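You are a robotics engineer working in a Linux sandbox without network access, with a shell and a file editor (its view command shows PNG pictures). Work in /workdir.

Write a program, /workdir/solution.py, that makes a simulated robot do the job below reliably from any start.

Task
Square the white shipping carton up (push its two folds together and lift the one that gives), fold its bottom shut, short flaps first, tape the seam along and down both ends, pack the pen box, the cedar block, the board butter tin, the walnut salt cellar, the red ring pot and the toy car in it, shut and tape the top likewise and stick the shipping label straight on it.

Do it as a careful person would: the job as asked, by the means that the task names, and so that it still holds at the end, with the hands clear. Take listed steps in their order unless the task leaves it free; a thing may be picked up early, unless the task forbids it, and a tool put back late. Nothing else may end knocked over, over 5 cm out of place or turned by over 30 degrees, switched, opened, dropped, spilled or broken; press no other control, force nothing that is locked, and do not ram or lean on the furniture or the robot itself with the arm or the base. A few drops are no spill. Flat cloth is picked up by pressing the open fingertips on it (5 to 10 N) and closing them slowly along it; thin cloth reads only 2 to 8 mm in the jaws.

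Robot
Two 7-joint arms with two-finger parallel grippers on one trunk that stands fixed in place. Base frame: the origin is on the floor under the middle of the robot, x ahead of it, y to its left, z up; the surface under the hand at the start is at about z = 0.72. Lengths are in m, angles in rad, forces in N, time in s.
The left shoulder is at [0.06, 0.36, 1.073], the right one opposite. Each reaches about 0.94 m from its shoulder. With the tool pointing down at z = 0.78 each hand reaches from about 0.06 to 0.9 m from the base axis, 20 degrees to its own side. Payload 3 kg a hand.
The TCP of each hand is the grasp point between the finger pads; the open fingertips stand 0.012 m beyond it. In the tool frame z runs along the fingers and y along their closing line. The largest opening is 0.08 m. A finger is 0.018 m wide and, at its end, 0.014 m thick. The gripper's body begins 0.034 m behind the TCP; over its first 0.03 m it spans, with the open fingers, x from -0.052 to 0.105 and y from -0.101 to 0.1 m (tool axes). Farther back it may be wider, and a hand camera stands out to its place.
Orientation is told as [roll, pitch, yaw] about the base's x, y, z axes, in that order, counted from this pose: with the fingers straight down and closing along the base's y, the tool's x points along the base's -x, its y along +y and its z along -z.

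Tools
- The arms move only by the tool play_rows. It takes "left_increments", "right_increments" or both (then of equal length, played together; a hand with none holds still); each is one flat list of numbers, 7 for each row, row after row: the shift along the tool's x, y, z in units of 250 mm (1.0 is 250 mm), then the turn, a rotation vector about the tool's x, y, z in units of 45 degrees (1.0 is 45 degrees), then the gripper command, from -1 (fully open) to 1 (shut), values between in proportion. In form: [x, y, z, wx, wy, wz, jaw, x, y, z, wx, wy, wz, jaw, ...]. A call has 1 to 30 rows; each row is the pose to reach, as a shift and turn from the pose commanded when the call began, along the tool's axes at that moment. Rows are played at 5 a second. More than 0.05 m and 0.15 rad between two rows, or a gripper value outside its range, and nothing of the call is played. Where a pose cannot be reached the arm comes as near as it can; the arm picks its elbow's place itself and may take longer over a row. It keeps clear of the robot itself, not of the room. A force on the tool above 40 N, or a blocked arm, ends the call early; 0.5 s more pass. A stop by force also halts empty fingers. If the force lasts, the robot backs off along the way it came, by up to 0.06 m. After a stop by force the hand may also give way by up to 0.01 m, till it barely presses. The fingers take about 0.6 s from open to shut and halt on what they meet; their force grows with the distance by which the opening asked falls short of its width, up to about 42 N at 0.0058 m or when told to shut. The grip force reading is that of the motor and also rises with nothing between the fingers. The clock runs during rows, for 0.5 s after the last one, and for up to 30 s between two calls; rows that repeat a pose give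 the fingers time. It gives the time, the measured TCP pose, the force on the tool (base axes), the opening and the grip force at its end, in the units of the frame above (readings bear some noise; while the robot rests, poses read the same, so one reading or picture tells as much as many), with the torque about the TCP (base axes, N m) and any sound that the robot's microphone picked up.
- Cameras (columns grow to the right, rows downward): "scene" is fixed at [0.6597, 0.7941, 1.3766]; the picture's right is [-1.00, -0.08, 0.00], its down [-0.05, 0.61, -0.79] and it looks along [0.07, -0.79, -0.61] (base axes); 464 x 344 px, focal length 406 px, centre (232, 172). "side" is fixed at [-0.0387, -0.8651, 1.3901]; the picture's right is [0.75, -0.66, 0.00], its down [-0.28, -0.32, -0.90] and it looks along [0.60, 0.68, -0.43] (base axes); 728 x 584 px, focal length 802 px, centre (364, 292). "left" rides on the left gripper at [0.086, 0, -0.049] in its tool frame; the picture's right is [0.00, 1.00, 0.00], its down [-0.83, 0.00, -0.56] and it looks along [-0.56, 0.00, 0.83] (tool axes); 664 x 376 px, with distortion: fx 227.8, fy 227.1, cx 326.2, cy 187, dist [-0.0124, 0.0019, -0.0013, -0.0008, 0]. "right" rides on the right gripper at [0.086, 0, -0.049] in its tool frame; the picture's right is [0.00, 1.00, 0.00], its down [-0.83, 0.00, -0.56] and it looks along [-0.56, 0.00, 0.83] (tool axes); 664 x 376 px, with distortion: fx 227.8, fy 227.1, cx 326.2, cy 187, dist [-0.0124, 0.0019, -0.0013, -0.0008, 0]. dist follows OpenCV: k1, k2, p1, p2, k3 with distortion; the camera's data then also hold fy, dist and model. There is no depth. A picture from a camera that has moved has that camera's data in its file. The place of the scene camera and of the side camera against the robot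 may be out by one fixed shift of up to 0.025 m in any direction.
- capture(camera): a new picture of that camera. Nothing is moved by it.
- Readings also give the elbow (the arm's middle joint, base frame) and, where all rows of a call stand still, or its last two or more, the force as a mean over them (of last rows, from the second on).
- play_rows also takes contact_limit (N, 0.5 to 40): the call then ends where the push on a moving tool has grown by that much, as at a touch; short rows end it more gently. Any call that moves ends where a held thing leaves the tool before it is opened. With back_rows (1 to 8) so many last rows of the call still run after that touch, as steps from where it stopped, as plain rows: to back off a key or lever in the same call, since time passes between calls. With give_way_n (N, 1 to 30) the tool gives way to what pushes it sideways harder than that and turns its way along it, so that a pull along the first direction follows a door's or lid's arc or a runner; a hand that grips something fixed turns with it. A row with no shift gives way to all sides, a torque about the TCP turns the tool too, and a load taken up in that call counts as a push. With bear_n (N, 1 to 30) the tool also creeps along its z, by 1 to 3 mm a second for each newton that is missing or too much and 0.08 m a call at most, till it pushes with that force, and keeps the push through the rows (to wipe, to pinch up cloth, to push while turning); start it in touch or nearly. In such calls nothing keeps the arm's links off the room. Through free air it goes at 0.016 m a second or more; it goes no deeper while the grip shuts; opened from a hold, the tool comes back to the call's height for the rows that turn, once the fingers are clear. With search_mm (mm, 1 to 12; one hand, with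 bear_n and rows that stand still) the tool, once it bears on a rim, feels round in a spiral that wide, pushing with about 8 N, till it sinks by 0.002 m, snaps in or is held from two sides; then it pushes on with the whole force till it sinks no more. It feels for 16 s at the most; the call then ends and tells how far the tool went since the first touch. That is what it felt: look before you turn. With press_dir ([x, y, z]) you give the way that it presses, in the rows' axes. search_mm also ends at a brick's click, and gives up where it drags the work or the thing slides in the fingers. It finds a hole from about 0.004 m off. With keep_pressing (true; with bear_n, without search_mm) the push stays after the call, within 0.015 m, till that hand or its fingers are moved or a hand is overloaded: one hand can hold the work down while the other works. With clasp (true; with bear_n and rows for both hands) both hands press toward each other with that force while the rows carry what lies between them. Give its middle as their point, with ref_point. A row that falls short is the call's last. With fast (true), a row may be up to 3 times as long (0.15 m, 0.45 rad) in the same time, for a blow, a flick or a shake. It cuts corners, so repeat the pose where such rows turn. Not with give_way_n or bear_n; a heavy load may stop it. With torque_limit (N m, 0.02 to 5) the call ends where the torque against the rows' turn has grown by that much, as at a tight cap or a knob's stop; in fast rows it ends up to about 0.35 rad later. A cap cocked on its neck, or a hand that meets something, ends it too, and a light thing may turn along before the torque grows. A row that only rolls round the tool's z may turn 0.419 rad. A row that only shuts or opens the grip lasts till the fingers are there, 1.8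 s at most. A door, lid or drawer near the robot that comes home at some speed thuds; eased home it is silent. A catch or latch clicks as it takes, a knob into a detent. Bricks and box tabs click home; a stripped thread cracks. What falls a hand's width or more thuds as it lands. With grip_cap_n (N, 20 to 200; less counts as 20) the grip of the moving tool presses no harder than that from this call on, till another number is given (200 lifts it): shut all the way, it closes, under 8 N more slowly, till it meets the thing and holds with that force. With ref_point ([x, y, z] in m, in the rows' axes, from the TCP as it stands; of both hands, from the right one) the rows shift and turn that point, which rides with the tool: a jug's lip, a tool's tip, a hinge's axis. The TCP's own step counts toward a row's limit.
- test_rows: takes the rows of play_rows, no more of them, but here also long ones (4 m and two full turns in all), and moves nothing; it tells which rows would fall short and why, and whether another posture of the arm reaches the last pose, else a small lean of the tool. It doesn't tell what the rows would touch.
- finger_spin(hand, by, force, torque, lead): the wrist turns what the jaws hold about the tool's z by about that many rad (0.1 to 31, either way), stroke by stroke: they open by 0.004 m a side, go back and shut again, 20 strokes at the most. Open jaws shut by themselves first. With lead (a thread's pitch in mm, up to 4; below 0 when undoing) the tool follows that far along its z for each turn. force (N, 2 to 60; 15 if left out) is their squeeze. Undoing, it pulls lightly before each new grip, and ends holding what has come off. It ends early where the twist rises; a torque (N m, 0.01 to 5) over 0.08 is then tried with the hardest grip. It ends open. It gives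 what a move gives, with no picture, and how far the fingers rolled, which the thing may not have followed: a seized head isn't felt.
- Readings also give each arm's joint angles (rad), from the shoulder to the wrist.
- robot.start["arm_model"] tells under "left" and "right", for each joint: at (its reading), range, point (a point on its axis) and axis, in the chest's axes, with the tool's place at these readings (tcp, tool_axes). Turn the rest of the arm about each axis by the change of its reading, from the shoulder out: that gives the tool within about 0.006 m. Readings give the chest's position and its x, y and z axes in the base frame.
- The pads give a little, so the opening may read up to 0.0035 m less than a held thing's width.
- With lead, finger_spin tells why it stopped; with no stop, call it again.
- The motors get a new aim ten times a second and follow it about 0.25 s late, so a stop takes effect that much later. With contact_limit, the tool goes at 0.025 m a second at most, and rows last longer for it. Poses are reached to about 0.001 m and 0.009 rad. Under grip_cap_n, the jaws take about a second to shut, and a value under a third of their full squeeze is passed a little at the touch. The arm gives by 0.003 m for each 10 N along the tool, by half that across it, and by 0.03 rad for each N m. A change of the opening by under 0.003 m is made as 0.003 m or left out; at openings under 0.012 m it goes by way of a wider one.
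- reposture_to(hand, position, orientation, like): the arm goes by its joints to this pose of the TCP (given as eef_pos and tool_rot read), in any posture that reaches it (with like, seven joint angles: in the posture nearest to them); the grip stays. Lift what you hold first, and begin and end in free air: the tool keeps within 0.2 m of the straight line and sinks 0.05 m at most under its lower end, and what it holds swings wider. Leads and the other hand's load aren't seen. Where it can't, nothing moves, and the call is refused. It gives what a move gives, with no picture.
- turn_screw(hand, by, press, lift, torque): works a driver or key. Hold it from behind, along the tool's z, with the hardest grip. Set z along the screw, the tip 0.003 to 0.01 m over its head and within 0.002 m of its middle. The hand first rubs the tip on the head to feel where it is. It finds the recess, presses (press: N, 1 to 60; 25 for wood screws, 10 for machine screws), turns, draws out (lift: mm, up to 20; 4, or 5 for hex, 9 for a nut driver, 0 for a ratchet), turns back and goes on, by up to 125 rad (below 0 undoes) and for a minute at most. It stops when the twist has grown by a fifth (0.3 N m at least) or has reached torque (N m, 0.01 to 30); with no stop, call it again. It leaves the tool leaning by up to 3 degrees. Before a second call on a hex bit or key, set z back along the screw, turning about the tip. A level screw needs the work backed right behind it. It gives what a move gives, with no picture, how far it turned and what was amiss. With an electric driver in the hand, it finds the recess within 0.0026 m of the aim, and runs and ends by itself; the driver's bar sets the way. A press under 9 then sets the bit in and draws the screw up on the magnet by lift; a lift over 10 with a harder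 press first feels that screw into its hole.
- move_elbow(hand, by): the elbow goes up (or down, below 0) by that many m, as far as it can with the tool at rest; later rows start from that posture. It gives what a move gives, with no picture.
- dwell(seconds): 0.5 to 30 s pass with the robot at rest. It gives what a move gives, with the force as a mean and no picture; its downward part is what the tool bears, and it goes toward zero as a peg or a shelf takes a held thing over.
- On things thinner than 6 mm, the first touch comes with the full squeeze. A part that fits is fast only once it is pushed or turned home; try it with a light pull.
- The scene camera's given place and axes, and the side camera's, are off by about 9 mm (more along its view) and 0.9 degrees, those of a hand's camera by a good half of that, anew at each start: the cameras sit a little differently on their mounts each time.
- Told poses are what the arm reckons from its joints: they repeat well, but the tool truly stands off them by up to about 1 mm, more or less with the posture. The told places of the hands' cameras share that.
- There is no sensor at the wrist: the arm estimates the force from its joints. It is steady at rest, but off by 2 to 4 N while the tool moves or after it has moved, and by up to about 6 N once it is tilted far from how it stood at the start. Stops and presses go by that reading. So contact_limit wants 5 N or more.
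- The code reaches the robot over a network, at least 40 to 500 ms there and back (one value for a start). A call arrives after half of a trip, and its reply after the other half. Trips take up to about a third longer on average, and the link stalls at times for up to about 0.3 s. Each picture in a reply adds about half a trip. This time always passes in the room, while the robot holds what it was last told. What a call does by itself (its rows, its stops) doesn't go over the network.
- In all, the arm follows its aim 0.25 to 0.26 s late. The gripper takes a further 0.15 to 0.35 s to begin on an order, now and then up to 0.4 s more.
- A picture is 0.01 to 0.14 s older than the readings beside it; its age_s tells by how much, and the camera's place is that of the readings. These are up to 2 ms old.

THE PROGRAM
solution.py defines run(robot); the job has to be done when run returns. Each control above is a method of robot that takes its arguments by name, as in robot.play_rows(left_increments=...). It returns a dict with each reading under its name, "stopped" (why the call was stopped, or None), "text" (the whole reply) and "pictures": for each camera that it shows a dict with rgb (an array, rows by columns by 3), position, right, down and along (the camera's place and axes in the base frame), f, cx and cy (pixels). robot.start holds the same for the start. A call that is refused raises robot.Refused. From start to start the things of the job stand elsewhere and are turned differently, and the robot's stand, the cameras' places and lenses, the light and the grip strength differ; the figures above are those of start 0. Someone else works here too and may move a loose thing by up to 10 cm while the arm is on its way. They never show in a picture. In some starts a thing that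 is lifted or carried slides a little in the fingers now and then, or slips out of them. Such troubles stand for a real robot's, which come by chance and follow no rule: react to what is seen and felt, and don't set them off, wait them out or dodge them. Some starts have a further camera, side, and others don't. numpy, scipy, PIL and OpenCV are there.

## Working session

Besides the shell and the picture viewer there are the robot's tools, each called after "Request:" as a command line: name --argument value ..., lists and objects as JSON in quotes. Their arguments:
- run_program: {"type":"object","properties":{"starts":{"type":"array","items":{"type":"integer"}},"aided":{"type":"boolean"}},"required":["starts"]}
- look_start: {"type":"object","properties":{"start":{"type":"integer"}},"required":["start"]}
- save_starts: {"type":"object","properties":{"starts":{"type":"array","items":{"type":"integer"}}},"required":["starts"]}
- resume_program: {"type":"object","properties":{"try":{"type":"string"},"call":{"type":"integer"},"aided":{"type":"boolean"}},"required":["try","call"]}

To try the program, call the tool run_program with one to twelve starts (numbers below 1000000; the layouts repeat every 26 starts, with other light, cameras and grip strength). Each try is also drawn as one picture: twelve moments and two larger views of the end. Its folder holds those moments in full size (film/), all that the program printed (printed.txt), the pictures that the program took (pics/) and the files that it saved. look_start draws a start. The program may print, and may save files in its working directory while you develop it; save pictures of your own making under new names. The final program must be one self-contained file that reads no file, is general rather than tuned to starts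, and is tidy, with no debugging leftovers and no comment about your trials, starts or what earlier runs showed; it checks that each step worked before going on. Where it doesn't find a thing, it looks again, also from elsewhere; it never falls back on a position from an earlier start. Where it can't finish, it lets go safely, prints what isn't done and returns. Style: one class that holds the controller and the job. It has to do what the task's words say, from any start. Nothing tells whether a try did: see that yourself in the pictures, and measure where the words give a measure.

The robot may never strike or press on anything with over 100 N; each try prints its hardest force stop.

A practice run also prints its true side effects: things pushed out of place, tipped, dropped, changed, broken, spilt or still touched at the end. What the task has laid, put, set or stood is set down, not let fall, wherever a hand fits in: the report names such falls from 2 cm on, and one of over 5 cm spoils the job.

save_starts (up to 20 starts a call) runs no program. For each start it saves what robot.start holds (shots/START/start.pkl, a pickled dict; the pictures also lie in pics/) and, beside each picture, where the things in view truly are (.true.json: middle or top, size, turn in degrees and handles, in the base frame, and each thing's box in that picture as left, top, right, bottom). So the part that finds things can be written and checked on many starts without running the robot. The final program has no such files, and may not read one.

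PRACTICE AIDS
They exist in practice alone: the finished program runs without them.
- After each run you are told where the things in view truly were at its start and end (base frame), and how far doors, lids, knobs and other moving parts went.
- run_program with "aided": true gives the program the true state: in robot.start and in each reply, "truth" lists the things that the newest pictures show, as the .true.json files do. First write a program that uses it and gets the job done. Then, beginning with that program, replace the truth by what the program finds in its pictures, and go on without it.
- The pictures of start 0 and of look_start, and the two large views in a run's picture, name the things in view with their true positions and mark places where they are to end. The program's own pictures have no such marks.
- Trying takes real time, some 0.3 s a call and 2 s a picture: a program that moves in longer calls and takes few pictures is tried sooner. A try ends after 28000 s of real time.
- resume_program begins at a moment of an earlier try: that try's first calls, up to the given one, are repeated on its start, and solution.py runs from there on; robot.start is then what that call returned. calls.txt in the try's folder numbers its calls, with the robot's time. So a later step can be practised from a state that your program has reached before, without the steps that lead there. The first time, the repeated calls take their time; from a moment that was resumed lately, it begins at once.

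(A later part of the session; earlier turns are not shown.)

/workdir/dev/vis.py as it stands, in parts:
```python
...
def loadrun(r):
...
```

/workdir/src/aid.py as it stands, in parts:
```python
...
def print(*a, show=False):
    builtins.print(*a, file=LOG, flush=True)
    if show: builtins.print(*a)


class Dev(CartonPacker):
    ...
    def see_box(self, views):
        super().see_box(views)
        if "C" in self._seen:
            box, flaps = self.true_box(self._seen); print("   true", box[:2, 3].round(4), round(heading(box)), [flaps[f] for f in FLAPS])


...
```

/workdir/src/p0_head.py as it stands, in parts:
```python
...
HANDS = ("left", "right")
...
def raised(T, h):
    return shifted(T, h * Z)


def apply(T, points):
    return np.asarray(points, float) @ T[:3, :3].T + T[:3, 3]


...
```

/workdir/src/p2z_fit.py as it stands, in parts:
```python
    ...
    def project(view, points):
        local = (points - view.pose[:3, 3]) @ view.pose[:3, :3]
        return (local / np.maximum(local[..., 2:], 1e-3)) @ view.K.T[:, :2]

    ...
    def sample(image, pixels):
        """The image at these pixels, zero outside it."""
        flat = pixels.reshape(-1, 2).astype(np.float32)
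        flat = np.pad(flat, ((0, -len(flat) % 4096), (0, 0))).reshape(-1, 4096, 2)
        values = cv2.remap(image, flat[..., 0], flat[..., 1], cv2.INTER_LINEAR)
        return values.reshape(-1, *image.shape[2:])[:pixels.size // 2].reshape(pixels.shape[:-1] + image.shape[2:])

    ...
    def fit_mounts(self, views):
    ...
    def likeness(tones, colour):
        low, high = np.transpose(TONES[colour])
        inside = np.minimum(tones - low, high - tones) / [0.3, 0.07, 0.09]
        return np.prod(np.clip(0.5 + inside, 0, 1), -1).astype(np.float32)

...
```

```bash
cd /workdir && cut -c1-190 runs/057_start5/log.txt | grep -v "^   gun\|heard" | head -170
```

```text
== calibrate call=0 t=0 real=0
   flat [ 0.6823 -0.0551] 13.1 2.0
   cal left [-3.  -1.4  3. ] [ 0.09  0.47 -0.04]
   cal right [-3.4  4.2 -0.1] [ 0.52  0.47 -0.02]
== push_folds call=17 t=16 real=23
   fit [ 0.6822 -0.0546] [13.1, 2.0] 0.98
[24 34s] slid | l [0.682,0.072,0.734] e5.4 F[0,11,2] g0.0399 | r [0.679,-0.353,0.734] e6.1 F[0,-9,0] g0.0401
== break_creases call=29 t=46 real=64
   fit [ 0.6759 -0.0605] [0.1, 11.1] 0.95
[36 58s] pinned | l [0.545,-0.127,0.734] e5.0 F[2,2,12] g0.0000 | r [0.676,-0.365,0.757] e0.5 F[0,0,1] g0.0401
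[38 66s] over | l [0.544,-0.127,0.734] e4.9 F[2,2,12] g0.0000 | r [0.677,-0.076,0.847] e5.6 F[-3,-6,9] g0.0403
   fit [ 0.6758 -0.055 ] [1.1, 71.7] 0.97
[43 76s] open | l [0.46,-0.08,0.93] e0.2 F[2,2,2] g0.0798 | r [0.66,-0.36,1.0] e0.3 F[0,1,0] g0.0401
== stand_up call=43 t=76 real=98
[48 90s] clasped | l [0.675,0.043,0.851] e9.9 F[-4,21,10] g0.0498 | r [0.681,-0.239,0.852] e10.0 F[2,-13,6] g0.0506
[50 97s] down | l [0.715,0.058,0.857] e5.8 F[-2,13,6] g0.0498 | r [0.714,-0.215,0.858] e6.6 F[0,-8,6] g0.0502
== fold_short_flaps call=56 t=107 real=130
   fit [ 0.665  -0.0781] [-90.9, 91.0, 0.4, 0.2, 0.7, 0.3] 0.85
   true [ 0.666 -0.078] -91 [0.0, -0.0, 0.0, 0.0]
[65 126s] short | l [0.52,0.28,1.06] e0.5 F[0,0,0] g0.0798 | r [0.69,-0.131,0.879] e0.8 F[0,2,1] g0.0000
[70 138s] short | l [0.52,0.28,1.06] e0.5 F[0,-1,0] g0.0798 | r [0.692,-0.026,0.88] e2.5 F[1,-1,5] g0.0000
   fit [ 0.6586 -0.0764] [-89.8, 87.5, -0.0, 64.8, -0.9, 64.2] 0.89
   true [ 0.6595 -0.077 ] -90 [-0.3, 64.6, -1.5, 63.8]
[77 145s] shorts | l [0.566,0.08,1.124] e0.7 F[0,-1,0] g0.0798 | r [0.566,-0.237,1.124] e0.3 F[2,0,-1] g0.0796
== turn_box call=77 t=145 real=173
   fit [ 0.6697 -0.079 ] [-10.9, 87.4, -0.2, 65.1, -1.9, 64.6] 0.86
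   true [ 0.6705 -0.0785] -11 [-0.0, 64.5, -1.5, 63.8]
[88 171s] turned | l [0.571,0.08,1.125] e0.2 F[1,1,0] g0.0798 | r [0.571,-0.236,1.124] e0.6 F[1,2,1] g0.0800
== fold_long_flaps call=88 t=171 real=206
[90 177s] held | l [0.678,-0.036,0.917] e1.0 F[0,-1,3] g0.0798 | r [0.652,-0.173,1.014] e0.4 F[0,3,1] g0.0601
[94 188s] long1 | l [0.688,0.016,1.03] e0.6 F[0,0,2] g0.0598 | r [0.669,-0.088,0.924] e3.2 F[0,1,4] g0.0598
   fit [ 0.673  -0.0824] [-11.3, 89.4, 39.5, 94.2, 44.2, 87.1] 0.79
   true [ 0.6735 -0.082 ] -11 [39.0, 86.9, 43.9, 86.7]
[103 205s] longs | l [0.571,0.08,1.125] e0.2 F[2,0,0] g0.0798 | r [0.57,-0.238,1.124] e0.8 F[1,1,1] g0.0800
== straddle call=103 t=205 real=247
== take_gun call=105 t=214 real=255
   spot tape gun 0.94 [ 0.7402 -0.4807] 5.5 None
== run_tape call=117 t=232 real=288
[124 255s] top | l [0.594,-0.067,0.923] e3.6 F[1,-1,8] g0.0416 | r [0.725,-0.093,1.101] e6.3 F[4,2,11] g0.0221
[127 262s] aside | l [0.686,-0.016,0.924] e7.1 F[-5,2,14] g0.0596 | r [0.724,-0.094,1.101] e6.4 F[0,2,12] g0.0221
[132 283s] taped | l [0.688,-0.016,0.923] e7.1 F[2,1,14] g0.0596 | r [0.426,-0.034,1.01] e1.6 F[0,1,-4] g0.0221
== return_gun call=132 t=283 real=381
[141 306s] gun back | l [0.52,0.28,1.06] e0.4 F[1,-2,-1] g0.0596 | r [0.52,-0.4,1.06] e0.4 F[0,1,0] g0.0550
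== inspect call=141 t=306 real=411
== turn_over call=151 t=324 real=426
   fit [ 0.6747 -0.0823] [-11.1] 0.69
   true [ 0.6755 -0.0815] -11 [90.2, 90.0, 90.3, 90.0]
[161 343s] clasped | l [0.695,0.018,0.835] e5.2 F[1,12,2] g0.0697 | r [0.656,-0.183,0.835] e4.9 F[-3,-6,2] g0.0693
[165 357s] down | l [0.691,0.023,0.799] e5.5 F[0,12,2] g0.0697 | r [0.652,-0.178,0.8] e4.3 F[-2,-7,5] g0.0691
   fit [ 0.6697 -0.0775] [-11.1, 90.0, -0.1, 0.9, 2.3, 0.3] 0.86
   true [ 0.6705 -0.078 ] -11 [0.5, 0.0, 1.0, -0.0]
== pack-car call=176 t=372 real=481
   spot toy car 0.99 [0.6852 0.2313] 90.3 ([0.687, 0.233], -90.0)
[188 392s] picked | l [0.685,0.226,0.952] e1.1 F[1,-1,-1] g0.0260
[191 404s] down | l [0.648,-0.047,0.751] e0.3 F[-1,0,0] g0.0260
      T: car [-0.028, 0.034, 0.028] y-101.0 t14
[197 411s] behind | l [0.69,-0.055,0.766] e0.5 F[-1,-1,0] g0.0000
      T: car [-0.026, 0.034, 0.023] y-102.0 t8
[200 418s] pushed | l [0.66,-0.049,0.756] e0.6 F[0,0,0] g0.0800
      T: car [-0.083, 0.035, 0.024] y-106.0 t0
   fit [ 0.6715 -0.079 ] [-11.2, 90.0, 1.5, 0.1, 1.8, 0.2] 0.79
   true [ 0.6725 -0.078 ] -11 [0.5, -0.8, 1.0, -0.0]
== pack-pot call=209 t=430 real=538
   spot red ring pot 1.0 [0.7655 0.2778] -90.0 ([0.765, 0.278], -94.0)
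[221 451s] picked | l [0.765,0.28,0.952] e0.7 F[1,-1,-1] g0.0405
[224 464s] down | l [0.64,-0.099,0.753] e0.6 F[0,1,0] g0.0405
      T: pot [-0.029, -0.027, 0.029] y-105.0 t14
[230 471s] behind | l [0.682,-0.108,0.767] e0.1 F[0,-1,0] g0.0000
      T: pot [-0.029, -0.027, 0.024] y-105.0 t10
[233 476s] pushed | l [0.653,-0.102,0.756] e0.2 F[0,-1,1] g0.0779
      T: pot [-0.09, -0.027, 0.025] y-110.0 t0
   fit [ 0.6722 -0.0783] [-11.1, 90.0, 1.1, -0.5, 1.7, 1.1] 0.88
   true [ 0.6725 -0.078 ] -11 [0.5, -0.8, 1.0, -0.0]
== pack-tin call=242 t=490 real=598
   spot board butter tin 0.94 [0.8479 0.2702] -90.0 ([0.85, 0.271], -94.0)
[254 510s] picked | l [0.848,0.267,0.953] e0.6 F[1,0,0] g0.0533
[257 523s] down | l [0.696,-0.057,0.754] e1.7 F[-3,-1,4] g0.0533
      T: tin [0.02, 0.03, 0.021] y-105.0 t3
[263 530s] behind | l [0.648,-0.046,0.76] e0.6 F[-1,0,0] g0.0000
      T: tin [0.018, 0.03, 0.019] y-105.0 t5
[266 536s] pushed | l [0.69,-0.055,0.752] e0.5 F[0,-1,0] g0.0601
      T: tin [0.086, 0.027, 0.02] y-116.0 t0
   fit [ 0.6721 -0.079 ] [-11.2, 90.1, 1.3, -0.3, 1.7, 0.3] 0.83
   true [ 0.6735 -0.0785] -11 [0.5, -1.1, 1.0, -0.0]
== pack-cellar call=275 t=550 real=655
   spot walnut salt cellar 0.94 [0.8421 0.1765] -90.0 ([0.844, 0.177], -94.0)
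[287 569s] picked | l [0.842,0.181,0.953] e0.3 F[1,0,-2] g0.0540
[290 581s] down | l [0.686,-0.108,0.759] e1.6 F[0,0,4] g0.0540
      T: cellar [0.019, -0.03, 0.027] y-105.0 t4
[296 589s] behind | l [0.638,-0.099,0.77] e0.1 F[-1,-1,-1] g0.0000
      T: cellar [0.018, -0.03, 0.024] y-105.0 t5
[299 596s] pushed | l [0.681,-0.108,0.76] e0.4 F[0,0,1] g0.0569
      T: cellar [0.086, -0.032, 0.026] y-110.0 t0
   fit [ 0.6729 -0.0786] [-11.3, 90.2, 1.0, -0.9, 2.0, 1.0] 0.87
   true [ 0.6735 -0.0785] -11 [0.5, -1.1, 1.0, -0.0]
== pack-block call=308 t=610 real=711
   spot cedar block 0.72 [0.7573 0.1825] -96.5 ([0.759, 0.184], -97.0)
[320 630s] picked | l [0.756,0.175,0.953] e0.6 F[1,0,0] g0.0416
[323 642s] down | l [0.656,-0.049,0.749] e0.6 F[-1,0,2] g0.0416
      T: block [-0.023, 0.036, 0.02] y-101.0 t7
[329 649s] behind | l [0.695,-0.057,0.757] e0.4 F[0,0,0] g0.0000
      T: block [-0.022, 0.036, 0.017] y-101.0 t6
[332 654s] pushed | l [0.669,-0.052,0.752] e0.5 F[0,0,0] g0.0000
      T: block [-0.044, 0.038, 0.018] y-106.0 t0
   fit [ 0.6727 -0.0789] [-11.4, 90.1, 1.3, -0.5, 2.1, 0.4] 0.74
   true [ 0.674  -0.0785] -11 [0.5, -1.5, 1.0, -0.0]
== pack-box call=341 t=668 real=764
   spot pen box 0.91 [0.9282 0.2178] -92.5 ([0.929, 0.218], -93.0)
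[350 684s] pressing | l [0.886,0.24,0.761] e4.6 F[-1,1,6] g0.0798
      T: box [0.929, 0.217, 0.747] y-93.0 t0
[352 690s] drawn | l [0.758,0.245,0.761] e4.7 F[5,0,4] g0.0800
      T: box [0.803, 0.223, 0.747] y-92.0 t0
   spot pen box 0.88 [0.8022 0.223 ] -91.5 ([0.802, 0.223], -92.0)
[366 711s] picked | l [0.801,0.197,0.953] e0.6 F[-1,1,-1] g0.0389
[369 722s] down | l [0.675,-0.106,0.754] e0.3 F[0,0,0] g0.0389
      T: box [0.007, 0.0, 0.019] y-102.0 t4
   fit [ 0.6738 -0.0782] [-11.1, 89.9, 0.6, -1.2, 2.4, 0.9] 0.82
   true [ 0.674  -0.0785] -11 [0.5, -1.5, 1.0, -0.0]
== fold_short_flaps2 call=378 t=736 real=824
   fit [ 0.6732 -0.0779] [-11.2, 90.0, 0.2, -0.6, 2.7, 0.3] 0.88
   true [ 0.674  -0.0785] -11 [0.5, -1.5, 1.0, -0.0]
[387 755s] short | l [0.52,0.28,1.06] e0.5 F[0,1,0] g0.0798 | r [0.729,-0.062,0.795] e0.6 F[0,1,4] g0.0000
[392 767s] short | l [0.52,0.28,1.06] e0.0 F[0,1,-1] g0.0798 | r [0.628,-0.042,0.797] e2.4 F[3,-1,4] g0.0000
   fit [ 0.674  -0.0784] [-11.3, 90.0, 0.0, 65.2, 0.7, 65.6] 0.83
   true [ 0.675 -0.079] -11 [0.5, 63.7, 1.0, 64.1]
[399 775s] shorts | l [0.574,0.081,1.041] e0.1 F[0,0,1] g0.0798 | r [0.574,-0.236,1.042] e0.5 F[0,0,-1] g0.0800
== fold_long_flaps2 call=399 t=775 real=868
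[401 781s] held | l [0.682,-0.036,0.834] e0.9 F[-1,-1,3] g0.0798 | r [0.655,-0.171,0.931] e0.5 F[0,2,3] g0.0601
[405 792s] long1 | l [0.693,0.013,0.947] e1.1 F[0,2,1] g0.0601 | r [0.673,-0.087,0.84] e2.5 F[0,-1,6] g0.0601
   fit [ 0.6751 -0.0778] [-11.0, 89.7, 42.0, 87.3, 45.8, 87.8] 0.82
   true [ 0.676 -0.078] -11 [43.4, 86.8, 44.6, 86.9]
[414 809s] longs | l [0.575,0.08,1.041] e0.2 F[1,0,1] g0.0798 | r [0.575,-0.237,1.041] e0.6 F[0,0,0] g0.0800
== straddle2 call=414 t=809 real=912
== take_gun2 call=416 t=818 real=920
   spot tape gun 0.94 [ 0.7417 -0.4807] 5.5 None
== run_tape2 call=428 t=836 real=954
[435 859s] top | l [0.596,-0.063,0.838] e2.6 F[0,-1,5] g0.0416 | r [0.728,-0.088,1.017] e5.4 F[1,2,9] g0.0221
[438 867s] aside | l [0.689,-0.009,0.84] e6.6 F[-4,2,14] g0.0594 | r [0.727,-0.088,1.017] e5.4 F[0,2,9] g0.0221
[443 888s] taped | l [0.691,-0.01,0.84] e6.9 F[0,0,14] g0.0594 | r [0.429,-0.03,0.936] e0.8 F[-1,2,-2] g0.0221
== return_gun2 call=443 t=888 real=1073
[452 913s] gun back | l [0.52,0.28,1.06] e0.4 F[0,-1,1] g0.0596 | r [0.52,-0.4,1.059] e0.9 F[0,-1,0] g0.0550
== inspect2 call=452 t=913 real=1114
== make_room call=462 t=932 real=1129
   fit [ 0.6764 -0.0779] [-11.0] 0.63
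   true [ 0.6775 -0.0775] -11 [90.2, 90.0, 90.2, 90.0]
   fit [ 6.707e-01 -5.000e-04] [4.0] 0.62
   true [ 6.72e-01 -5.00e-04] 4 [90.2, 90.0, 90.2, 90.0]
== take_label call=484 t=969 real=1167
   spot shipping label 0.89 [ 0.9308 -0.2521] -111.5 ([0.933, -0.254], -111.0)
[495 987s] at | l [0.52,0.28,1.06] e0.1 F[0,0,0] g0.0788 | r [0.884,-0.234,0.8] e0.3 F[0,3,2] g0.0340
      T: C [0.678, -0.087, 0.772] y-176.0 t90; label feeder [0.957, -0.263, 0.757] y-111.0 t0; shipping label [0.933, -0.254, 0.795] y-111.0 t0
[499 991s] pinched | l [0.52,0.28,1.06] e0.2 F[-1,0,0] g0.0788 | r [0.888,-0.235,0.812] e3.7 F[2,1,6] g0.0002
      T: C [0.678, -0.087, 0.772] y-176.0 t90; label feeder [0.958, -0.263, 0.757] y-112.0 t0; shipping label [0.936, -0.254, 0.805] y-112.0 t0
[502 997s] taken | l [0.52,0.28,1.06] e0.1 F[1,-1,1] g0.0788 | r [0.773,-0.19,0.959] e0.6 F[-1,4,1] g0.0002
      T: C [0.678, -0.087, 0.772] y-176.0 t90; label feeder [0.958, -0.263, 0.757] y-112.0 t0; shipping label [0.806, -0.202, 0.919] y-112.0 t51
== stick_label call=503 t=997 real=1197
[505 1007s] laid | l [0.724,0.151,0.898] e0.2 F[0,1,0] g0.0000 | r [0.623,0.038,0.863] e0.3 F[1,4,1] g0.0002
      T: C [0.678, -0.087, 0.772] y-176.0 t90; shipping label [0.671, 0.042, 0.845] y-86.0 t17
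[508 1011s] pinned | l [0.713,0.05,0.84] e3.9 F[-3,2,8] g0.0000 | r [0.623,0.038,0.862] e0.4 F[2,2,1] g0.0002
      T: C [0.678, -0.087, 0.772] y-176.0 t90; shipping label [0.671, 0.042, 0.845] y-86.0 t19
[511 1016s] out | l [0.713,0.05,0.84] e3.9 F[-2,2,8] g0.0000 | r [0.588,0.036,0.866] e0.3 F[1,2,0] g0.0164
      T: C [0.678, -0.087, 0.772] y-176.0 t90; shipping label [0.664, 0.041, 0.826] y-86.0 t2
[524 1046s] wiped | l [0.616,0.07,0.84] e3.3 F[4,1,5] g0.0000 | r [0.675,-0.068,0.84] e5.3 F[-6,0,13] g0.0605
      T: C [0.678, -0.088, 0.772] y-176.0 t90; shipping label [0.664, 0.041, 0.825] y-86.0 t0
   fit [ 6.702e-01 -4.000e-04] [4.3] 0.71
   true [ 0.6715 -0.001 ] 4 [90.2, 89.9, 90.2, 89.9]
[535 1062s] done | l [0.571,0.158,1.041] e0.3 F[0,1,2] g0.0800 | r [0.572,-0.159,1.042] e0.4 F[0,1,1] g0.0800
      T: C [0.678, -0.088, 0.772] y-176.0 t90; shipping label [0.664, 0.041, 0.825] y-86.0 t0
== end call=536 t=1062 real=1332
```

View /workdir/runs/057_start5/film.png

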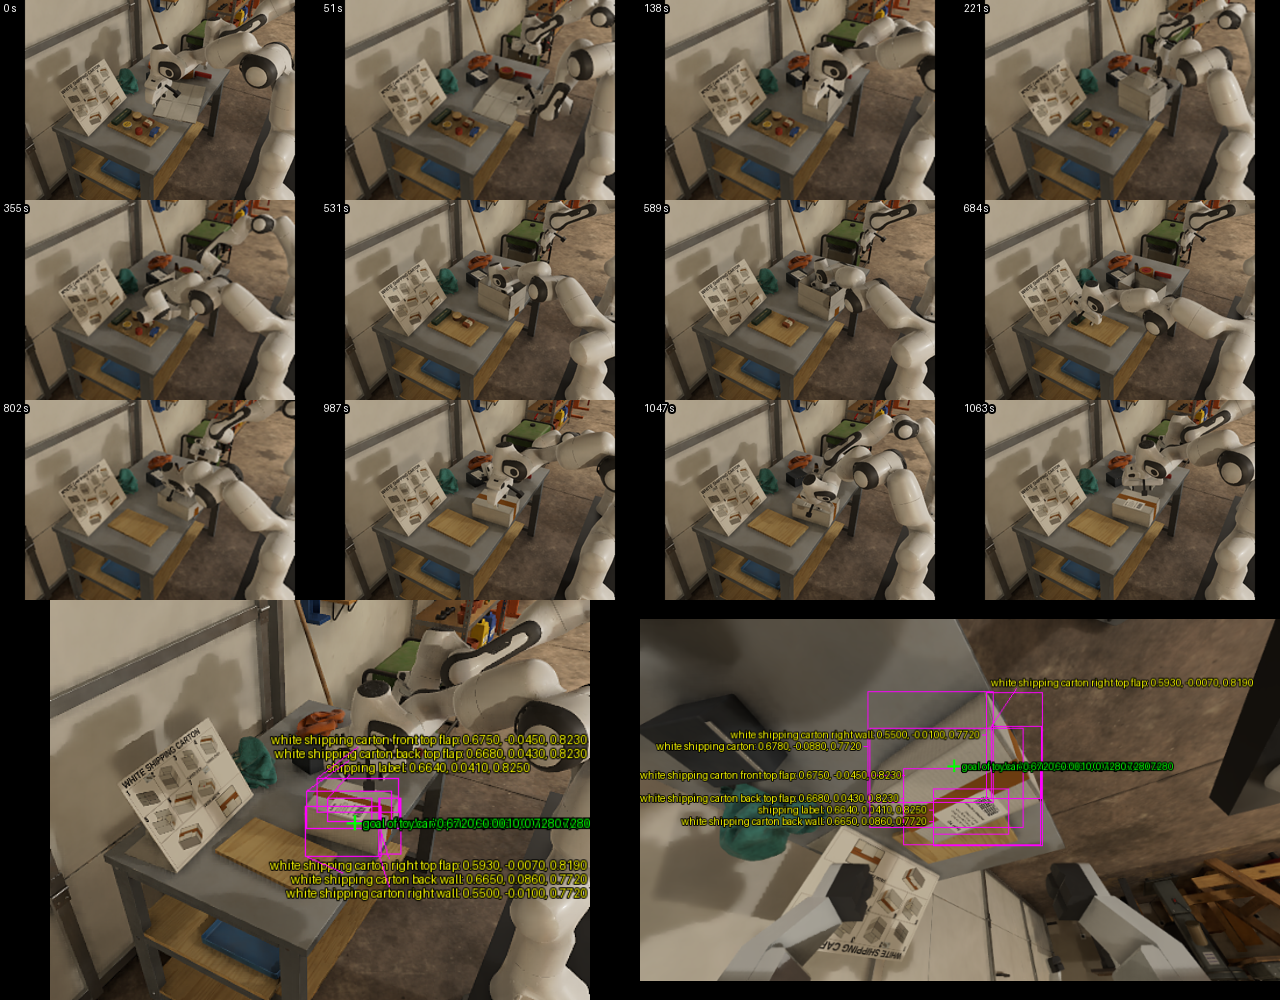

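```bash
cd /workdir && for s in 0 2 5 6 9; do echo "== $s"; grep -A1 "^   gun" runs/057_start$s/log.txt | grep -v "^--" | cut -c1-130 | head -22; done | head -90; for r in 058 059 060 061; do echo == $r; cut -c1-140 runs/${r}_start4/log.txt | head -14; done
```

```text
== 0
   gun pre [ 0.9 -0.  -4.8] gap 0.0220 e 0.5 0.0 [-0.   0.9  0.2  1.1  1.2  1.1  1.3]
   gun (0.127, -0.055, 95) [ 6.8  2.3 -4.9] gap 0.0220 e 2.2 1.9 [-0.   0.9  0.2  1.2  1.2  1.1  1.3]
      121 ['heard: rip']
   gun (0.127, -0.03, 95) [ 6.1  0.7 -5.6] gap 0.0220 e 2.4 1.8 [-0.   0.9  0.2  1.2  1.2  1.1  1.3]
      122 ['heard: rip']
   gun (0.127, -0.005, 95) [ 4.5 -0.1 -5.5] gap 0.0220 e 2.3 1.8 [-0.   0.8  0.2  1.1  1.2  1.1  1.3]
      123 ['heard: rip']
   gun (0.118, 0.01, 80) [5.  1.3 0.2] gap 0.0220 e 2.0 0.9 [-0.   0.6  0.2  1.5  1.4  1.   1. ]
      124 ['heard: rip, rip']
   gun (0.05, 0.01, 80) [2.1 0.1 5.3] gap 0.0220 e 2.9 0.5 [-0.   0.4  0.3  1.8  1.5  1.   0.9]
[124 241s] top | l [0.594,-0.066,0.922] e3.6 F[-2,-1,8] g0.0413 | r [0.724,-0.091,1.098] e2.9 F[2,0,5] g0.0220
   gun (-0.12, 0.01, 45) [2.6 0.9 1.5] gap 0.0220 e 2.0 0.7 [ 0.1 -0.3  0.4  2.7  2.2  0.9 -0.1]
   gun (-0.137, -0.004, 20) [ 2.2 -0.4 -3.9] gap 0.0220 e 0.5 0.2 [ 0.1 -0.2  0.6  2.8  2.6  1.1 -0.9]
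      130 ['heard: rip, rip']
   gun (-0.131, -0.055, 20) [-4.7  0.  -3.9] gap 0.0220 e 2.5 1.0 [ 0.1  0.   0.6  2.8  2.6  1.2 -1.1]
      131 ['heard: snap']
   gun (-0.133, -0.055, 52) [-1.3 -0.6 -4.7] gap 0.0220 e 1.0 0.4 [ 0.  -0.1  0.5  2.6  2.2  0.9 -0.1]
   gun (-0.17, -0.055, 52) [ 1.   0.2 -5.4] gap 0.0220 e 1.2 0.1 [ 0.1 -0.2  0.5  2.7  2.3  0.9 -0.2]
[132 268s] taped | l [0.687,-0.014,0.923] e7.1 F[0,-1,12] g0.0598 | r [0.425,-0.033,1.009] e1.2 F[1,0,-5] g0.0220
== 2
   gun pre [ 0.5  4.1 -6.4] gap 0.0220 e 1.2 0.4 [-0.1  1.   0.4  1.   1.1  1.1  1.3]
   gun (0.127, -0.055, 95) [ 5.6  4.7 -8.1] gap 0.0220 e 2.1 1.6 [-0.1  0.9  0.4  1.1  1.1  1.   1.3]
      121 ['heard: rip']
   gun (0.127, -0.03, 95) [ 5.8  3.7 -8.4] gap 0.0220 e 2.3 1.2 [-0.1  0.9  0.4  1.1  1.1  1.1  1.4]
      122 ['heard: rip']
   gun (0.127, -0.005, 95) [ 3.8  4.4 -9.7] gap 0.0220 e 2.3 1.3 [-0.1  0.9  0.4  1.1  1.1  1.1  1.4]
      123 ['heard: rip']
   gun (0.118, 0.01, 80) [ 5.9  3.1 -1.2] gap 0.0220 e 2.1 0.8 [-0.2  0.6  0.5  1.5  1.2  0.9  1. ]
      124 ['heard: rip, rip']
   gun (0.05, 0.01, 80) [2.  2.6 1.2] gap 0.0220 e 3.3 0.3 [-0.3  0.4  0.6  1.8  1.4  0.9  0.9]
[124 240s] top | l [0.6,-0.066,0.922] e3.6 F[-2,-1,8] g0.0416 | r [0.73,-0.09,1.098] e3.3 F[2,2,1] g0.0220
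   gun (-0.12, 0.01, 45) [ 2.7  2.7 -1.2] gap 0.0220 e 0.9 0.9 [-0.2 -0.3  0.7  2.6  2.2  0.9 -0.1]
   gun (-0.137, -0.004, 20) [-0.3  2.6 -6.8] gap 0.0220 e 0.6 0.3 [-0.2 -0.3  0.9  2.8  2.7  1.1 -0.8]
      130 ['heard: rip']
   gun (-0.131, -0.055, 20) [-5.4  5.  -5.8] gap 0.0220 e 2.7 0.7 [-0.3  0.   0.9  2.8  2.6  1.2 -1.1]
      131 ['heard: snap']
   gun (-0.133, -0.055, 52) [-1.7  4.8 -7.7] gap 0.0222 e 0.9 0.1 [-0.3 -0.1  0.8  2.6  2.2  1.  -0.1]
   gun (-0.17, -0.055, 52) [ 2.4  3.2 -7. ] gap 0.0222 e 1.4 0.2 [-0.2 -0.3  0.8  2.7  2.3  1.  -0.1]
[132 267s] taped | l [0.693,-0.014,0.924] e7.3 F[1,1,16] g0.0599 | r [0.431,-0.033,1.009] e1.4 F[3,3,-7] g0.0222
   gun pre [ 1.3  3.9 -7.5] gap 0.0220 e 0.5 0.1 [-0.2  1.2  0.6  1.   0.9  0.9  1.3]
      431 ['heard: rip']
   gun (0.127, -0.046, 95) [ 6.5  4.8 -8.7] gap 0.0220 e 2.0 1.6 [-0.2  1.1  0.7  1.1  0.9  0.9  1.3]
== 5
   gun pre [-1.2  1.9 -3.2] gap 0.0221 e 0.4 0.3 [-0.   0.9  0.2  1.1  1.2  1.1  1.3]
   gun (0.127, -0.055, 95) [ 5.7  1.2 -3.4] gap 0.0221 e 3.0 1.7 [-0.   0.9  0.3  1.2  1.2  1.1  1.3]
      121 ['heard: rip']
   gun (0.127, -0.03, 95) [ 3.6  2.4 -3.5] gap 0.0221 e 2.7 1.7 [-0.   0.9  0.3  1.2  1.2  1.1  1.3]
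      122 ['heard: rip']
   gun (0.127, -0.005, 95) [ 2.9  3.6 -2.4] gap 0.0221 e 2.6 1.6 [-0.   0.8  0.3  1.2  1.2  1.1  1.3]
      123 ['heard: rip']
   gun (0.118, 0.01, 80) [4.7 3.  2.5] gap 0.0221 e 2.0 1.7 [-0.1  0.6  0.3  1.5  1.4  1.   1. ]
      124 ['heard: rip, rip']
   gun (0.05, 0.01, 80) [ 3.2  2.6 11.1] gap 0.0221 e 6.3 0.9 [-0.1  0.4  0.3  1.8  1.5  1.   0.9]
[124 255s] top | l [0.594,-0.067,0.923] e3.6 F[1,-1,8] g0.0416 | r [0.725,-0.093,1.101] e6.3 F[4,2,11] g0.0221
   gun (-0.12, 0.01, 45) [0.6 2.9 4.9] gap 0.0218 e 2.0 1.3 [ 0.1 -0.3  0.5  2.7  2.2  0.9 -0.2]
      129 ['heard: rip']
   gun (-0.137, -0.004, 20) [-2.3  2.6 -2.3] gap 0.0221 e 0.8 0.5 [ 0.1 -0.2  0.6  2.8  2.6  1.1 -0.9]
      130 ['heard: rip']
   gun (-0.131, -0.055, 20) [-8.3  2.  -1.6] gap 0.0221 e 3.3 1.0 [ 0.   0.   0.6  2.8  2.6  1.2 -1.1]
      131 ['heard: snap']
   gun (-0.133, -0.055, 52) [-3.6  1.3 -0.2] gap 0.0221 e 1.3 0.5 [ 0.  -0.1  0.5  2.6  2.2  0.9 -0.1]
   gun (-0.17, -0.055, 52) [-0.4  1.  -3.7] gap 0.0221 e 1.6 0.3 [ 0.1 -0.2  0.5  2.7  2.3  0.9 -0.2]
[132 283s] taped | l [0.688,-0.016,0.923] e7.1 F[2,1,14] g0.0596 | r [0.426,-0.034,1.01] e1.6 F[0,1,-4] g0.0221
   gun pre [ 0.4  0.6 -2.7] gap 0.0221 e 0.7 0.2 [-0.3  1.2  0.7  1.1  0.8  0.9  1.3]
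      431 ['heard: rip']
== 6
   gun pre [-0.1  1.5 -3.3] gap 0.0220 e 0.1 0.3 [0.1 0.9 0.1 1.  1.3 1.2 1.3]
   gun (0.127, -0.055, 95) [ 5.3 -0.8 -1.3] gap 0.0220 e 2.3 1.6 [0.  0.9 0.1 1.1 1.3 1.2 1.3]
      121 ['heard: rip']
   gun (0.127, -0.03, 95) [ 4.9  2.7 -3.3] gap 0.0220 e 1.7 1.4 [0.  0.9 0.1 1.1 1.3 1.2 1.3]
      122 ['heard: rip']
   gun (0.127, -0.005, 95) [ 3.6  0.3 -0.8] gap 0.0220 e 1.6 1.4 [0.  0.8 0.1 1.1 1.3 1.2 1.3]
      123 ['heard: rip']
   gun (0.118, 0.01, 80) [ 4.3 -1.   1.7] gap 0.0220 e 2.6 1.3 [0.  0.6 0.1 1.5 1.4 1.  1. ]
      124 ['heard: rip, rip']
   gun (0.05, 0.01, 80) [2.  2.4 8.8] gap 0.0220 e 4.7 0.4 [0.  0.4 0.2 1.8 1.5 1.  0.9]
[124 282s] top | l [0.6,-0.069,0.923] e3.8 F[-2,-2,8] g0.0418 | r [0.73,-0.094,1.099] e4.7 F[2,2,9] g0.0220
   gun (-0.12, 0.01, 45) [0.7 0.5 5.2] gap 0.0220 e 2.0 0.9 [ 0.2 -0.3  0.3  2.6  2.2  0.9 -0.2]
   gun (-0.137, -0.004, 20) [-0.6  0.5 -2. ] gap 0.0220 e 0.7 0.4 [ 0.2 -0.2  0.4  2.8  2.6  1.1 -0.9]
      130 ['heard: rip, rip']
   gun (-0.131, -0.055, 20) [-6.3 -0.2 -2. ] gap 0.0220 e 2.9 0.9 [ 0.2  0.   0.4  2.8  2.6  1.2 -1.1]
      131 ['heard: snap']
   gun (-0.133, -0.055, 52) [-4.3  0.8 -2.3] gap 0.0220 e 1.7 0.2 [ 0.2 -0.1  0.3  2.6  2.2  0.9 -0.2]
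   gun (-0.17, -0.055, 52) [ 0.2  0.5 -3.3] gap 0.0220 e 0.7 0.1 [ 0.2 -0.2  0.4  2.7  2.3  0.9 -0.2]
[132 312s] taped | l [0.694,-0.017,0.924] e7.3 F[1,0,14] g0.0600 | r [0.432,-0.034,1.01] e0.7 F[0,0,-3] g0.0220
   gun pre [ 0.9  0.2 -2.9] gap 0.0220 e 0.9 0.2 [-0.2  1.1  0.7  1.1  0.9  0.9  1.3]
      431 ['heard: rip']
   gun (0.127, -0.046, 95) [ 6.   3.3 -3.1] gap 0.0220 e 2.4 1.5 [-0.3  1.1  0.7  1.1  0.9  0.9  1.3]
== 9
== 058
   gun pre [ 0.8 -0.5 -2.6] Ty 0.22 gap 0.0221 G22 e [-0.6  0.2  2.2] [ 0.1 -0.3  0.2]
      T: C [0.662, -0.167, 0.856] y-11.0 t90; red tape gun [0.885, -0.121, 0.987] y155.0 t91
   gun (np.float64(0.138), -0.055, 95) [ 2.   0.1 -2.1] Ty 0.36 gap 0.0221 G23 e [ 0.4 -0.4 -0.4] [-0.  -0.2  0.1]
   gun (np.float64(0.135), -0.055, 95) [ 0.9  0.6 -2.1] Ty 0.26 gap 0.0221 G23 e [ 0.1  0.2 -0.4] [-0.  -0.2  0.1]
   gun (np.float64(0.132), -0.055, 95) [ 3.5  0.1 -2.7] Ty -0.21 gap 0.0221 G22 e [ 0.5 -0.9 -0.1] [-0.1 -0.9 -0. ]
   gun (np.float64(0.129), -0.055, 95) [ 4.4  0.  -3.3] Ty -0.57 gap 0.0221 G22 e [ 1.  -0.8  0.5] [ 0. -1. -0.]
   gun (np.float64(0.126), -0.055, 95) [ 4.6  1.1 -1.5] Ty -0.56 gap 0.0224 G22 e [ 1.3 -1.3 -0.6] [ 0.  -1.1 -0.3]
   gun (np.float64(0.123), -0.055, 95) [ 5.4 -0.7 -2. ] Ty -0.58 gap 0.0224 G22 e [ 1.4 -1.  -0.2] [ 0.1 -1.2 -0.3]
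   gun (np.float64(0.12), -0.055, 95) [ 6.9  0.3 -3.4] Ty -0.62 gap 0.0228 G22 e [ 1.8 -1.4  0.1] [ 0.1 -1.2 -0.3]
   gun (np.float64(0.117), -0.055, 95) [ 6.3  0.5 -2.3] Ty -0.67 gap 0.0231 G22 e [ 1.9 -1.6 -0.7] [ 0.1 -1.3 -0.3]
   gun (np.float64(0.114), -0.055, 95) [ 6.2  0.4 -3.3] Ty -0.64 gap 0.0234 G22 e [ 1.5 -1.1  0.2] [ 0.1 -1.3 -0.2]
      T: C [0.661, -0.166, 0.856] y-11.0 t90; red tape gun [0.857, -0.117, 0.988] y26.0 t91
   gun (0.114, np.float64(-0.05), 95) [ 5.5  0.1 -3.4] Ty -0.6 gap 0.0238 G22 e [ 1.6 -1.2 -0.4] [-0.  -1.2 -0.2]
   gun (0.114, np.float64(-0.045), 95) [ 3.9  0.4 -4.6] Ty -0.52 gap 0.0238 G22 e [ 1.8 -0.9 -0.8] [-0.1 -1.1 -0.2]
== 059
OFFSET -0.004
   spot tape gun 0.94 [ 0.7657 -0.4852] -9.2 None
[116 225s] fwd | l [0.6,-0.066,0.923] e3.6 F[-2,-1,8] g0.0413 | r [0.762,-0.485,0.749] e0.3 F[0,0,1] g0.0271
   gun pre [ 0.2 -0.4 -1.8] Ty 0.11 gap 0.0221 G23 e [-0.6 -0.2  0.8] [ 0.  -0.3  0.2]
   gun (0.132, -0.055, 95.0) [ 2.7  0.7 -2.9] Ty -0.22 gap 0.0221 G22 e [ 0.8 -0.  -0.5] [-0.2 -0.7 -0.1]
   gun (0.128, -0.055, 95.0) [ 4.4 -0.5 -3.8] Ty -0.34 gap 0.0221 G23 e [ 0.8 -0.4 -0.1] [-0.1 -1.2 -0.1]
   gun (0.124, -0.055, 95.0) [ 3.7  1.4 -1.7] Ty -0.44 gap 0.0224 G23 e [ 0.8 -0.6  0.6] [-0.  -1.3 -0.1]
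   gun (0.12, -0.055, 95.0) [ 5.4  0.6 -1.8] Ty -0.5 gap 0.0228 G22 e [ 1.7 -0.4  0.4] [-0.  -1.3 -0.2]
   gun (0.116, -0.055, 95.0) [ 6.1  2.1 -2.7] Ty -0.49 gap 0.0231 G22 e [ 1.9 -0.6  0.2] [-0.  -1.3 -0.1]
   gun (0.112, -0.055, 95.0) [ 6.2  1.1 -2.6] Ty -0.52 gap 0.0238 G22 e [ 1.3 -0.9 -0.1] [-0.  -1.4 -0.1]
   gun (0.15, -0.055, 95.0) [ 0.8  0.7 -2.9] Ty 0.13 gap 0.0221 G22 e [-0.2  0.1  0.2] [-0.1  0.1  0.1]
OFFSET 0.008
   spot tape gun 0.94 [ 0.768  -0.4853] -9.2 None
[157 287s] fwd | l [0.6,-0.066,0.922] e3.5 F[-1,0,6] g0.0416 | r [0.776,-0.486,0.749] e0.2 F[-1,0,1] g0.0271
== 060
   spot tape gun 0.94 [ 0.7657 -0.4853] -9.2 None
   gun pre [ 0.6  0.8 -3. ] Ty 0.14 gap 0.0221 G22 e [-0.4  0.4 -0.2] [ 0.  -0.3 -0.2]
   gun (0.122, -0.052, 95.0) [ 6.7  1.7 -2. ] Ty -0.68 gap 0.0224 G22 e [ 2.5 -1.4  0.6] [ 0.  -1.5 -0.2]
      123 ['heard: rip']
   gun (0.122, -0.04, 95.0) [ 6.1 -0.4 -5.3] Ty -0.49 gap 0.0224 G22 e [ 2.3 -2.  -0.3] [-0.1 -1.3 -0.1]
      124 ['heard: rip']
   gun (0.122, -0.03, 95.0) [ 5.4 -0.2 -3.8] Ty -0.64 gap 0.0224 G21 e [ 1.8 -1.7 -0.1] [-0.1 -1.3 -0. ]
   gun (0.122, -0.02, 95.0) [ 4.9  0.9 -2.3] Ty -0.65 gap 0.0224 G22 e [ 1.8 -1.7 -0.1] [-0.1 -1.3 -0. ]
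      126 ['heard: rip']
   gun (0.122, -0.01, 95.0) [ 4.2 -0.6 -3.7] Ty -0.52 gap 0.0224 G22 e [ 1.9 -1.8  0.5] [-0.1 -1.2 -0. ]
   gun (0.122, -0.004, 95.0) [ 4.7 -0.6 -3.6] Ty -0.49 gap 0.0224 G22 e [ 2.  -1.8 -0.2] [-0.1 -1.2 -0. ]
   gun (0.125, 0.004, 92.0) [ 5.4 -0.5 -4.1] Ty -0.26 gap 0.0224 G22 e [ 0.8 -0.3  0.2] [-0.1 -0.5  0.1]
      129 ['heard: rip']
   gun (0.122, 0.009, 86.0) [3.3 2.  1. ] Ty -0.23 gap 0.0224 G22 e [ 0.5 -0.9  0.2] [-0.  -0.4  0.2]
== 061
   spot tape gun 0.94 [ 0.7657 -0.4853] -9.2 None
   gun (0.115, 0.018, 80.0) [ 0.3  0.6 -2.3] Ty 0.35 gap 0.0221 G22 e [ 0.4 -0.2 -0.3] [ 0.2 -0.1  0.2]
   gun (0.108, 0.016, 80.0) [ 0.9  0.2 -2.8] Ty 0.22 gap 0.0221 G22 e [-0.2 -0.2  0.1] [ 0.2 -0.   0.2]
   gun (0.102, 0.0155, 80.0) [ 1.6  0.4 -0.2] Ty 0.22 gap 0.0221 G21 e [-0.3 -0.5  0.3] [ 0.2 -0.2  0.2]
   gun (0.096, 0.015, 80.0) [0.5 1.7 0.9] Ty 0.17 gap 0.0221 G22 e [ 0.5 -0.4  0.9] [ 0.2 -0.2  0.2]
      126 ['heard: rip']
   gun (0.09, 0.0145, 80.0) [2.8 1.  3.2] Ty 0.17 gap 0.0221 G22 e [ 0.4 -0.7  0.8] [ 0.2 -0.2  0.1]
   gun (0.084, 0.014, 80.0) [1.8 0.3 4.3] Ty 0.04 gap 0.0221 G22 e [ 0.7 -0.6  1.5] [ 0.1 -0.4  0.1]
   gun (0.078, 0.0135, 80.0) [2.  0.1 6.1] Ty 0.09 gap 0.0221 G22 e [-0.2 -0.7  1.8] [ 0.  -0.5  0.2]
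      129 ['heard: rip']
   gun (0.072, 0.013, 80.0) [ 0.9 -0.3  7.4] Ty 0.07 gap 0.0221 G22 e [ 0.2 -1.2  2.5] [ 0.1 -0.5  0.1]
   gun (0.066, 0.0125, 80.0) [2.1 0.1 6.1] Ty 0.06 gap 0.0221 G22 e [-0.1 -0.6  3. ] [ 0.1 -0.6  0.1]
   gun (0.06, 0.012, 80.0) [2.1 0.  7.4] Ty 0.09 gap 0.0221 G22 e [-0.3 -0.5  3.4] [ 0.1 -0.6  0.2]
      132 ['heard: rip']
```

```bash
cd /workdir && cat > dev/shares.py <<'EOF'
from vis import *
for s in (0,2,3,4,5,6,7,8,9,10):
    job, out = loadrun(f"057_start{s}")
    views=[o["view"] for o in out[:8]]
    job.correction={h:np.eye(4) for h in HANDS}
    for v in views: v.pose=v.told.copy()
    t=time.time(); sh=job.fit_mounts(views); print(s, np.round(sh,2), round(time.time()-t,1), {h: job.white[h].round(2) for h in HANDS})
EOF
cd dev && python3 shares.py; cat ../runs/057_start5/calls.txt | sed -n '1,3p;186,192p' | cut -c1-260; nproc
```

```text
0 [1.   1.   0.98 0.98 0.98 0.95 0.99 0.98] 4.1 {'left': array([4.89, 0.03, 0.07], dtype=float32), 'right': array([4.94, 0.07, 0.1 ], dtype=float32)}
2 [1.   1.   0.99 0.92 1.   0.94 0.97 0.99] 3.7 {'left': array([4.85, 0.04, 0.11], dtype=float32), 'right': array([4.86, 0.06, 0.13], dtype=float32)}
3 [1.   1.   0.98 0.98 0.96 0.94 0.98 0.97] 3.7 {'left': array([4.84, 0.09, 0.13], dtype=float32), 'right': array([4.83, 0.05, 0.13], dtype=float32)}
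4 [1.   1.   0.96 0.94 0.97 0.96 0.9  0.98] 3.7 {'left': array([4.65, 0.1 , 0.13], dtype=float32), 'right': array([4.78, 0.08, 0.12], dtype=float32)}
5 [0.99 0.99 0.98 1.   0.95 0.94 1.   0.98] 3.7 {'left': array([4.92, 0.1 , 0.16], dtype=float32), 'right': array([4.86, 0.07, 0.13], dtype=float32)}
6 [0.99 1.   0.98 0.99 1.   0.95 0.96 0.98] 3.9 {'left': array([4.88, 0.06, 0.13], dtype=float32), 'right': array([4.98, 0.07, 0.14], dtype=float32)}
7 [0.94 0.93 0.98 0.88 1.   0.95 0.96 0.95] 4.4 {'left': array([4.89, 0.09, 0.13], dtype=float32), 'right': array([5.05, 0.09, 0.11], dtype=float32)}
8 [1.   1.   1.   0.94 1.   0.96 0.94 1.  ] 3.8 {'left': array([4.86, 0.01, 0.1 ], dtype=float32), 'right': array([4.94, 0.04, 0.1 ], dtype=float32)}
9 [1.   1.   1.   0.96 0.99 0.94 0.95 0.99] 3.7 {'left': array([4.75, 0.1 , 0.16], dtype=float32), 'right': array([4.76, 0.02, 0.14], dtype=float32)}
10 [1.   1.   0.99 0.94 1.   0.94 0.99 1.  ] 3.6 {'left': array([4.96, 0.01, 0.1 ], dtype=float32), 'right': array([4.93, 0.05, 0.14], dtype=float32)}
1 1.3 s play_rows
2 4.0 s play_rows
3 5.6 s play_rows
186 388.8 s play_rows
187 390.1 s play_rows
188 391.9 s play_rows
189 395.0 s play_rows
190 402.7 s play_rows
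191 404.0 s play_rows
192 404.2 s capture
2
```

```bash
cd /workdir && cat > dev/tapecheck.py <<'EOF'
from vis import *
for s in (0,2,3,4,5,6,9,10):
    job, out = loadrun(f"057_start{s}")
    for tag, nxt in (("inspect","turn_over"),("inspect2","make_room")):
        ins=[o for o in out if o["step"]==tag]
        if not ins: continue
        k=[i for i,o in enumerate(out) if o is ins[-1]][0]
        vs=[o["view"] for o in out[k+1:k+3]]
        if len(vs)<2: continue
        st=ins[0]["state"]; job.box,job.deck,job.flaps,job.taped=st["box"],st["deck"],st["flaps"],True
        job.dbg2=lambda *a:None
        job.see_box(vs)
        def share(v,pts):
            P=apply(raised(job.box,job.deck),pts); px=job.project(v,P)
            t=job.sample(v.tones,px)-job.white[v.hand]
            return job.likeness(t,"tape").mean(-1), t.mean(-2)
        pat=list(itertools.product((-.003,0,.003),(-.012,-.006,.006,.012)))
        top=[[[u+a,b,.002] for a,b in pat] for u in np.arange(-.11,.111,.02)]
        wall=lambda e:[[[e*.124,b,h+a] for a,b in pat] for h in (-.009,-.027,-.046)]
        print(s,tag,"top",np.maximum(share(vs[0],top)[0],share(vs[1],top)[0]).round(1),"near",share(vs[0],wall(-1))[0].round(1),share(vs[0],wall(-1))[1][1].round(2),"far",share(ins[0]["view"],wall(1))[0].round(1),share(ins[0]["view"],wall(1))[1][[0,2]].round(2).tolist())
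EOF
cd dev && python3 tapecheck.py | sed 's/0\.\([0-9][0-9]\)[0-9]*/.\1/g' | cut -c1-220
```

```text
0 inspect top [1. 1. 1. 1. 1. 1. 1. 1. 1. 1. 1. 1.] near [1. 1. 1.] [-.61  .38  .59] far [1. 1. 1.] [[-.94, .34, .43], [-.95, .34, .43]]
2 inspect top [1. 1. 1. 1. 1. 1. 1. 1. 1. 1. 1. 1.] near [1. 1. 1.] [-.58  0.4   .63] far [1. 1. 1.] [[-1.0399999618530273, .36, .44], [-1.059999942779541, .36, .49]]
2 inspect2 top [1. 1. 1. 1. 1. 1. 1. 1. 1. 1. 1. 1.] near [1. 1. 1.] [-0.6   .38  .59] far [1. 1. 1.] [[-1.0099999904632568, .37, .50], [-1.0800000429153442, .36, .54]]
3 inspect top [1. 1. 1. 1. 1. 1. 1. 1. 1. 1. 1. 1.] near [1. 1. 1.] [-.71  .38  .57] far [1. 1. 0.] [[-.98, .34, .43], [-.34, -0.0, .01]]
3 inspect2 top [1. 1. 1. 1. 1. 1. 1. 1. 1. 1. 1. 1.] near [1. 1. 1.] [-.62  .37  .54] far [1. 1. 1.] [[-.93, .36, .50], [-.98, .36, 0.5]]
4 inspect top [1. 1. 1. 1. 1. 1. 1. 1. 1. 1. 1. 1.] near [0. 0. 0.] [ .07 -.02 -.05] far [0.6 0.  0. ] [[-.75, .27, 0.5], [.14, -.00, -.00]]
4 inspect2 top [1. 1. 1. 1. 1. 1. 1. 1. 1. 1. 1. 1.] near [1. 1. 1.] [-.66  .35  .48] far [1. 1. 1.] [[-.83, .36, 0.5], [-.89, .36, .50]]
5 inspect top [1. 1. 1. 1. 1. 1. 1. 1. 1. 1. 1. 1.] near [1. 1. 1.] [-.51  .38  .59] far [1. 1. 1.] [[-.91, .34, .44], [-.91, .36, .46]]
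5 inspect2 top [1. 1. 1. 1. 1. 1. 1. 1. 1. 1. 1. 1.] near [1. 1. 1.] [-.61  .37  .55] far [1. 1. 1.] [[-.94, .37, .52], [-.99, .36, 0.5]]
6 inspect top [1. 1. 1. 1. 1. 1. 1. 1. 1. 1. 1. 1.] near [1. 1. 1.] [-.66  .37  .56] far [1. 1. 1.] [[-.99, .34, .40], [-.98, .34, .41]]
6 inspect2 top [1. 1. 1. 1. 1. 1. 1. 1. 1. 1. 1. 1.] near [1. 1. 1.] [-.68  .36  .53] far [1. 1. 1.] [[-.86, .34, .46], [-.92, .34, .46]]
9 inspect top [1. 1. 1. 1. 1. 1. 1. 1. 1. 1. 1. 1.] near [1.  1.  0.6] [-.61  .35  .47] far [1. 1. 1.] [[-.93, .34, .43], [-.93, .34, .44]]
9 inspect2 top [1. 1. 1. 1. 1. 1. 1. 1. 1. 1. 1. 1.] near [1. 1. 1.] [-.57  .34  .42] far [1. 1. 1.] [[-.89, .34, .47], [-.94, .34, .46]]
10 inspect top [1. 1. 1. 1. 1. 1. 1. 1. 1. 1. 1. 1.] near [1.  1.  0.8] [-.59  .37  .53] far [1. 0. 0.] [[-1.0299999713897705, .34, .43], [-.40, 0.0, .02]]
10 inspect2 top [1. 1. 1. 1. 1. 1. 1. 1. 1. 1. 1. 1.] near [1. 1. 1.] [-.68  .36  .53] far [1. 1. 1.] [[-.94, .37, .51], [-.99, .36, .50]]
```

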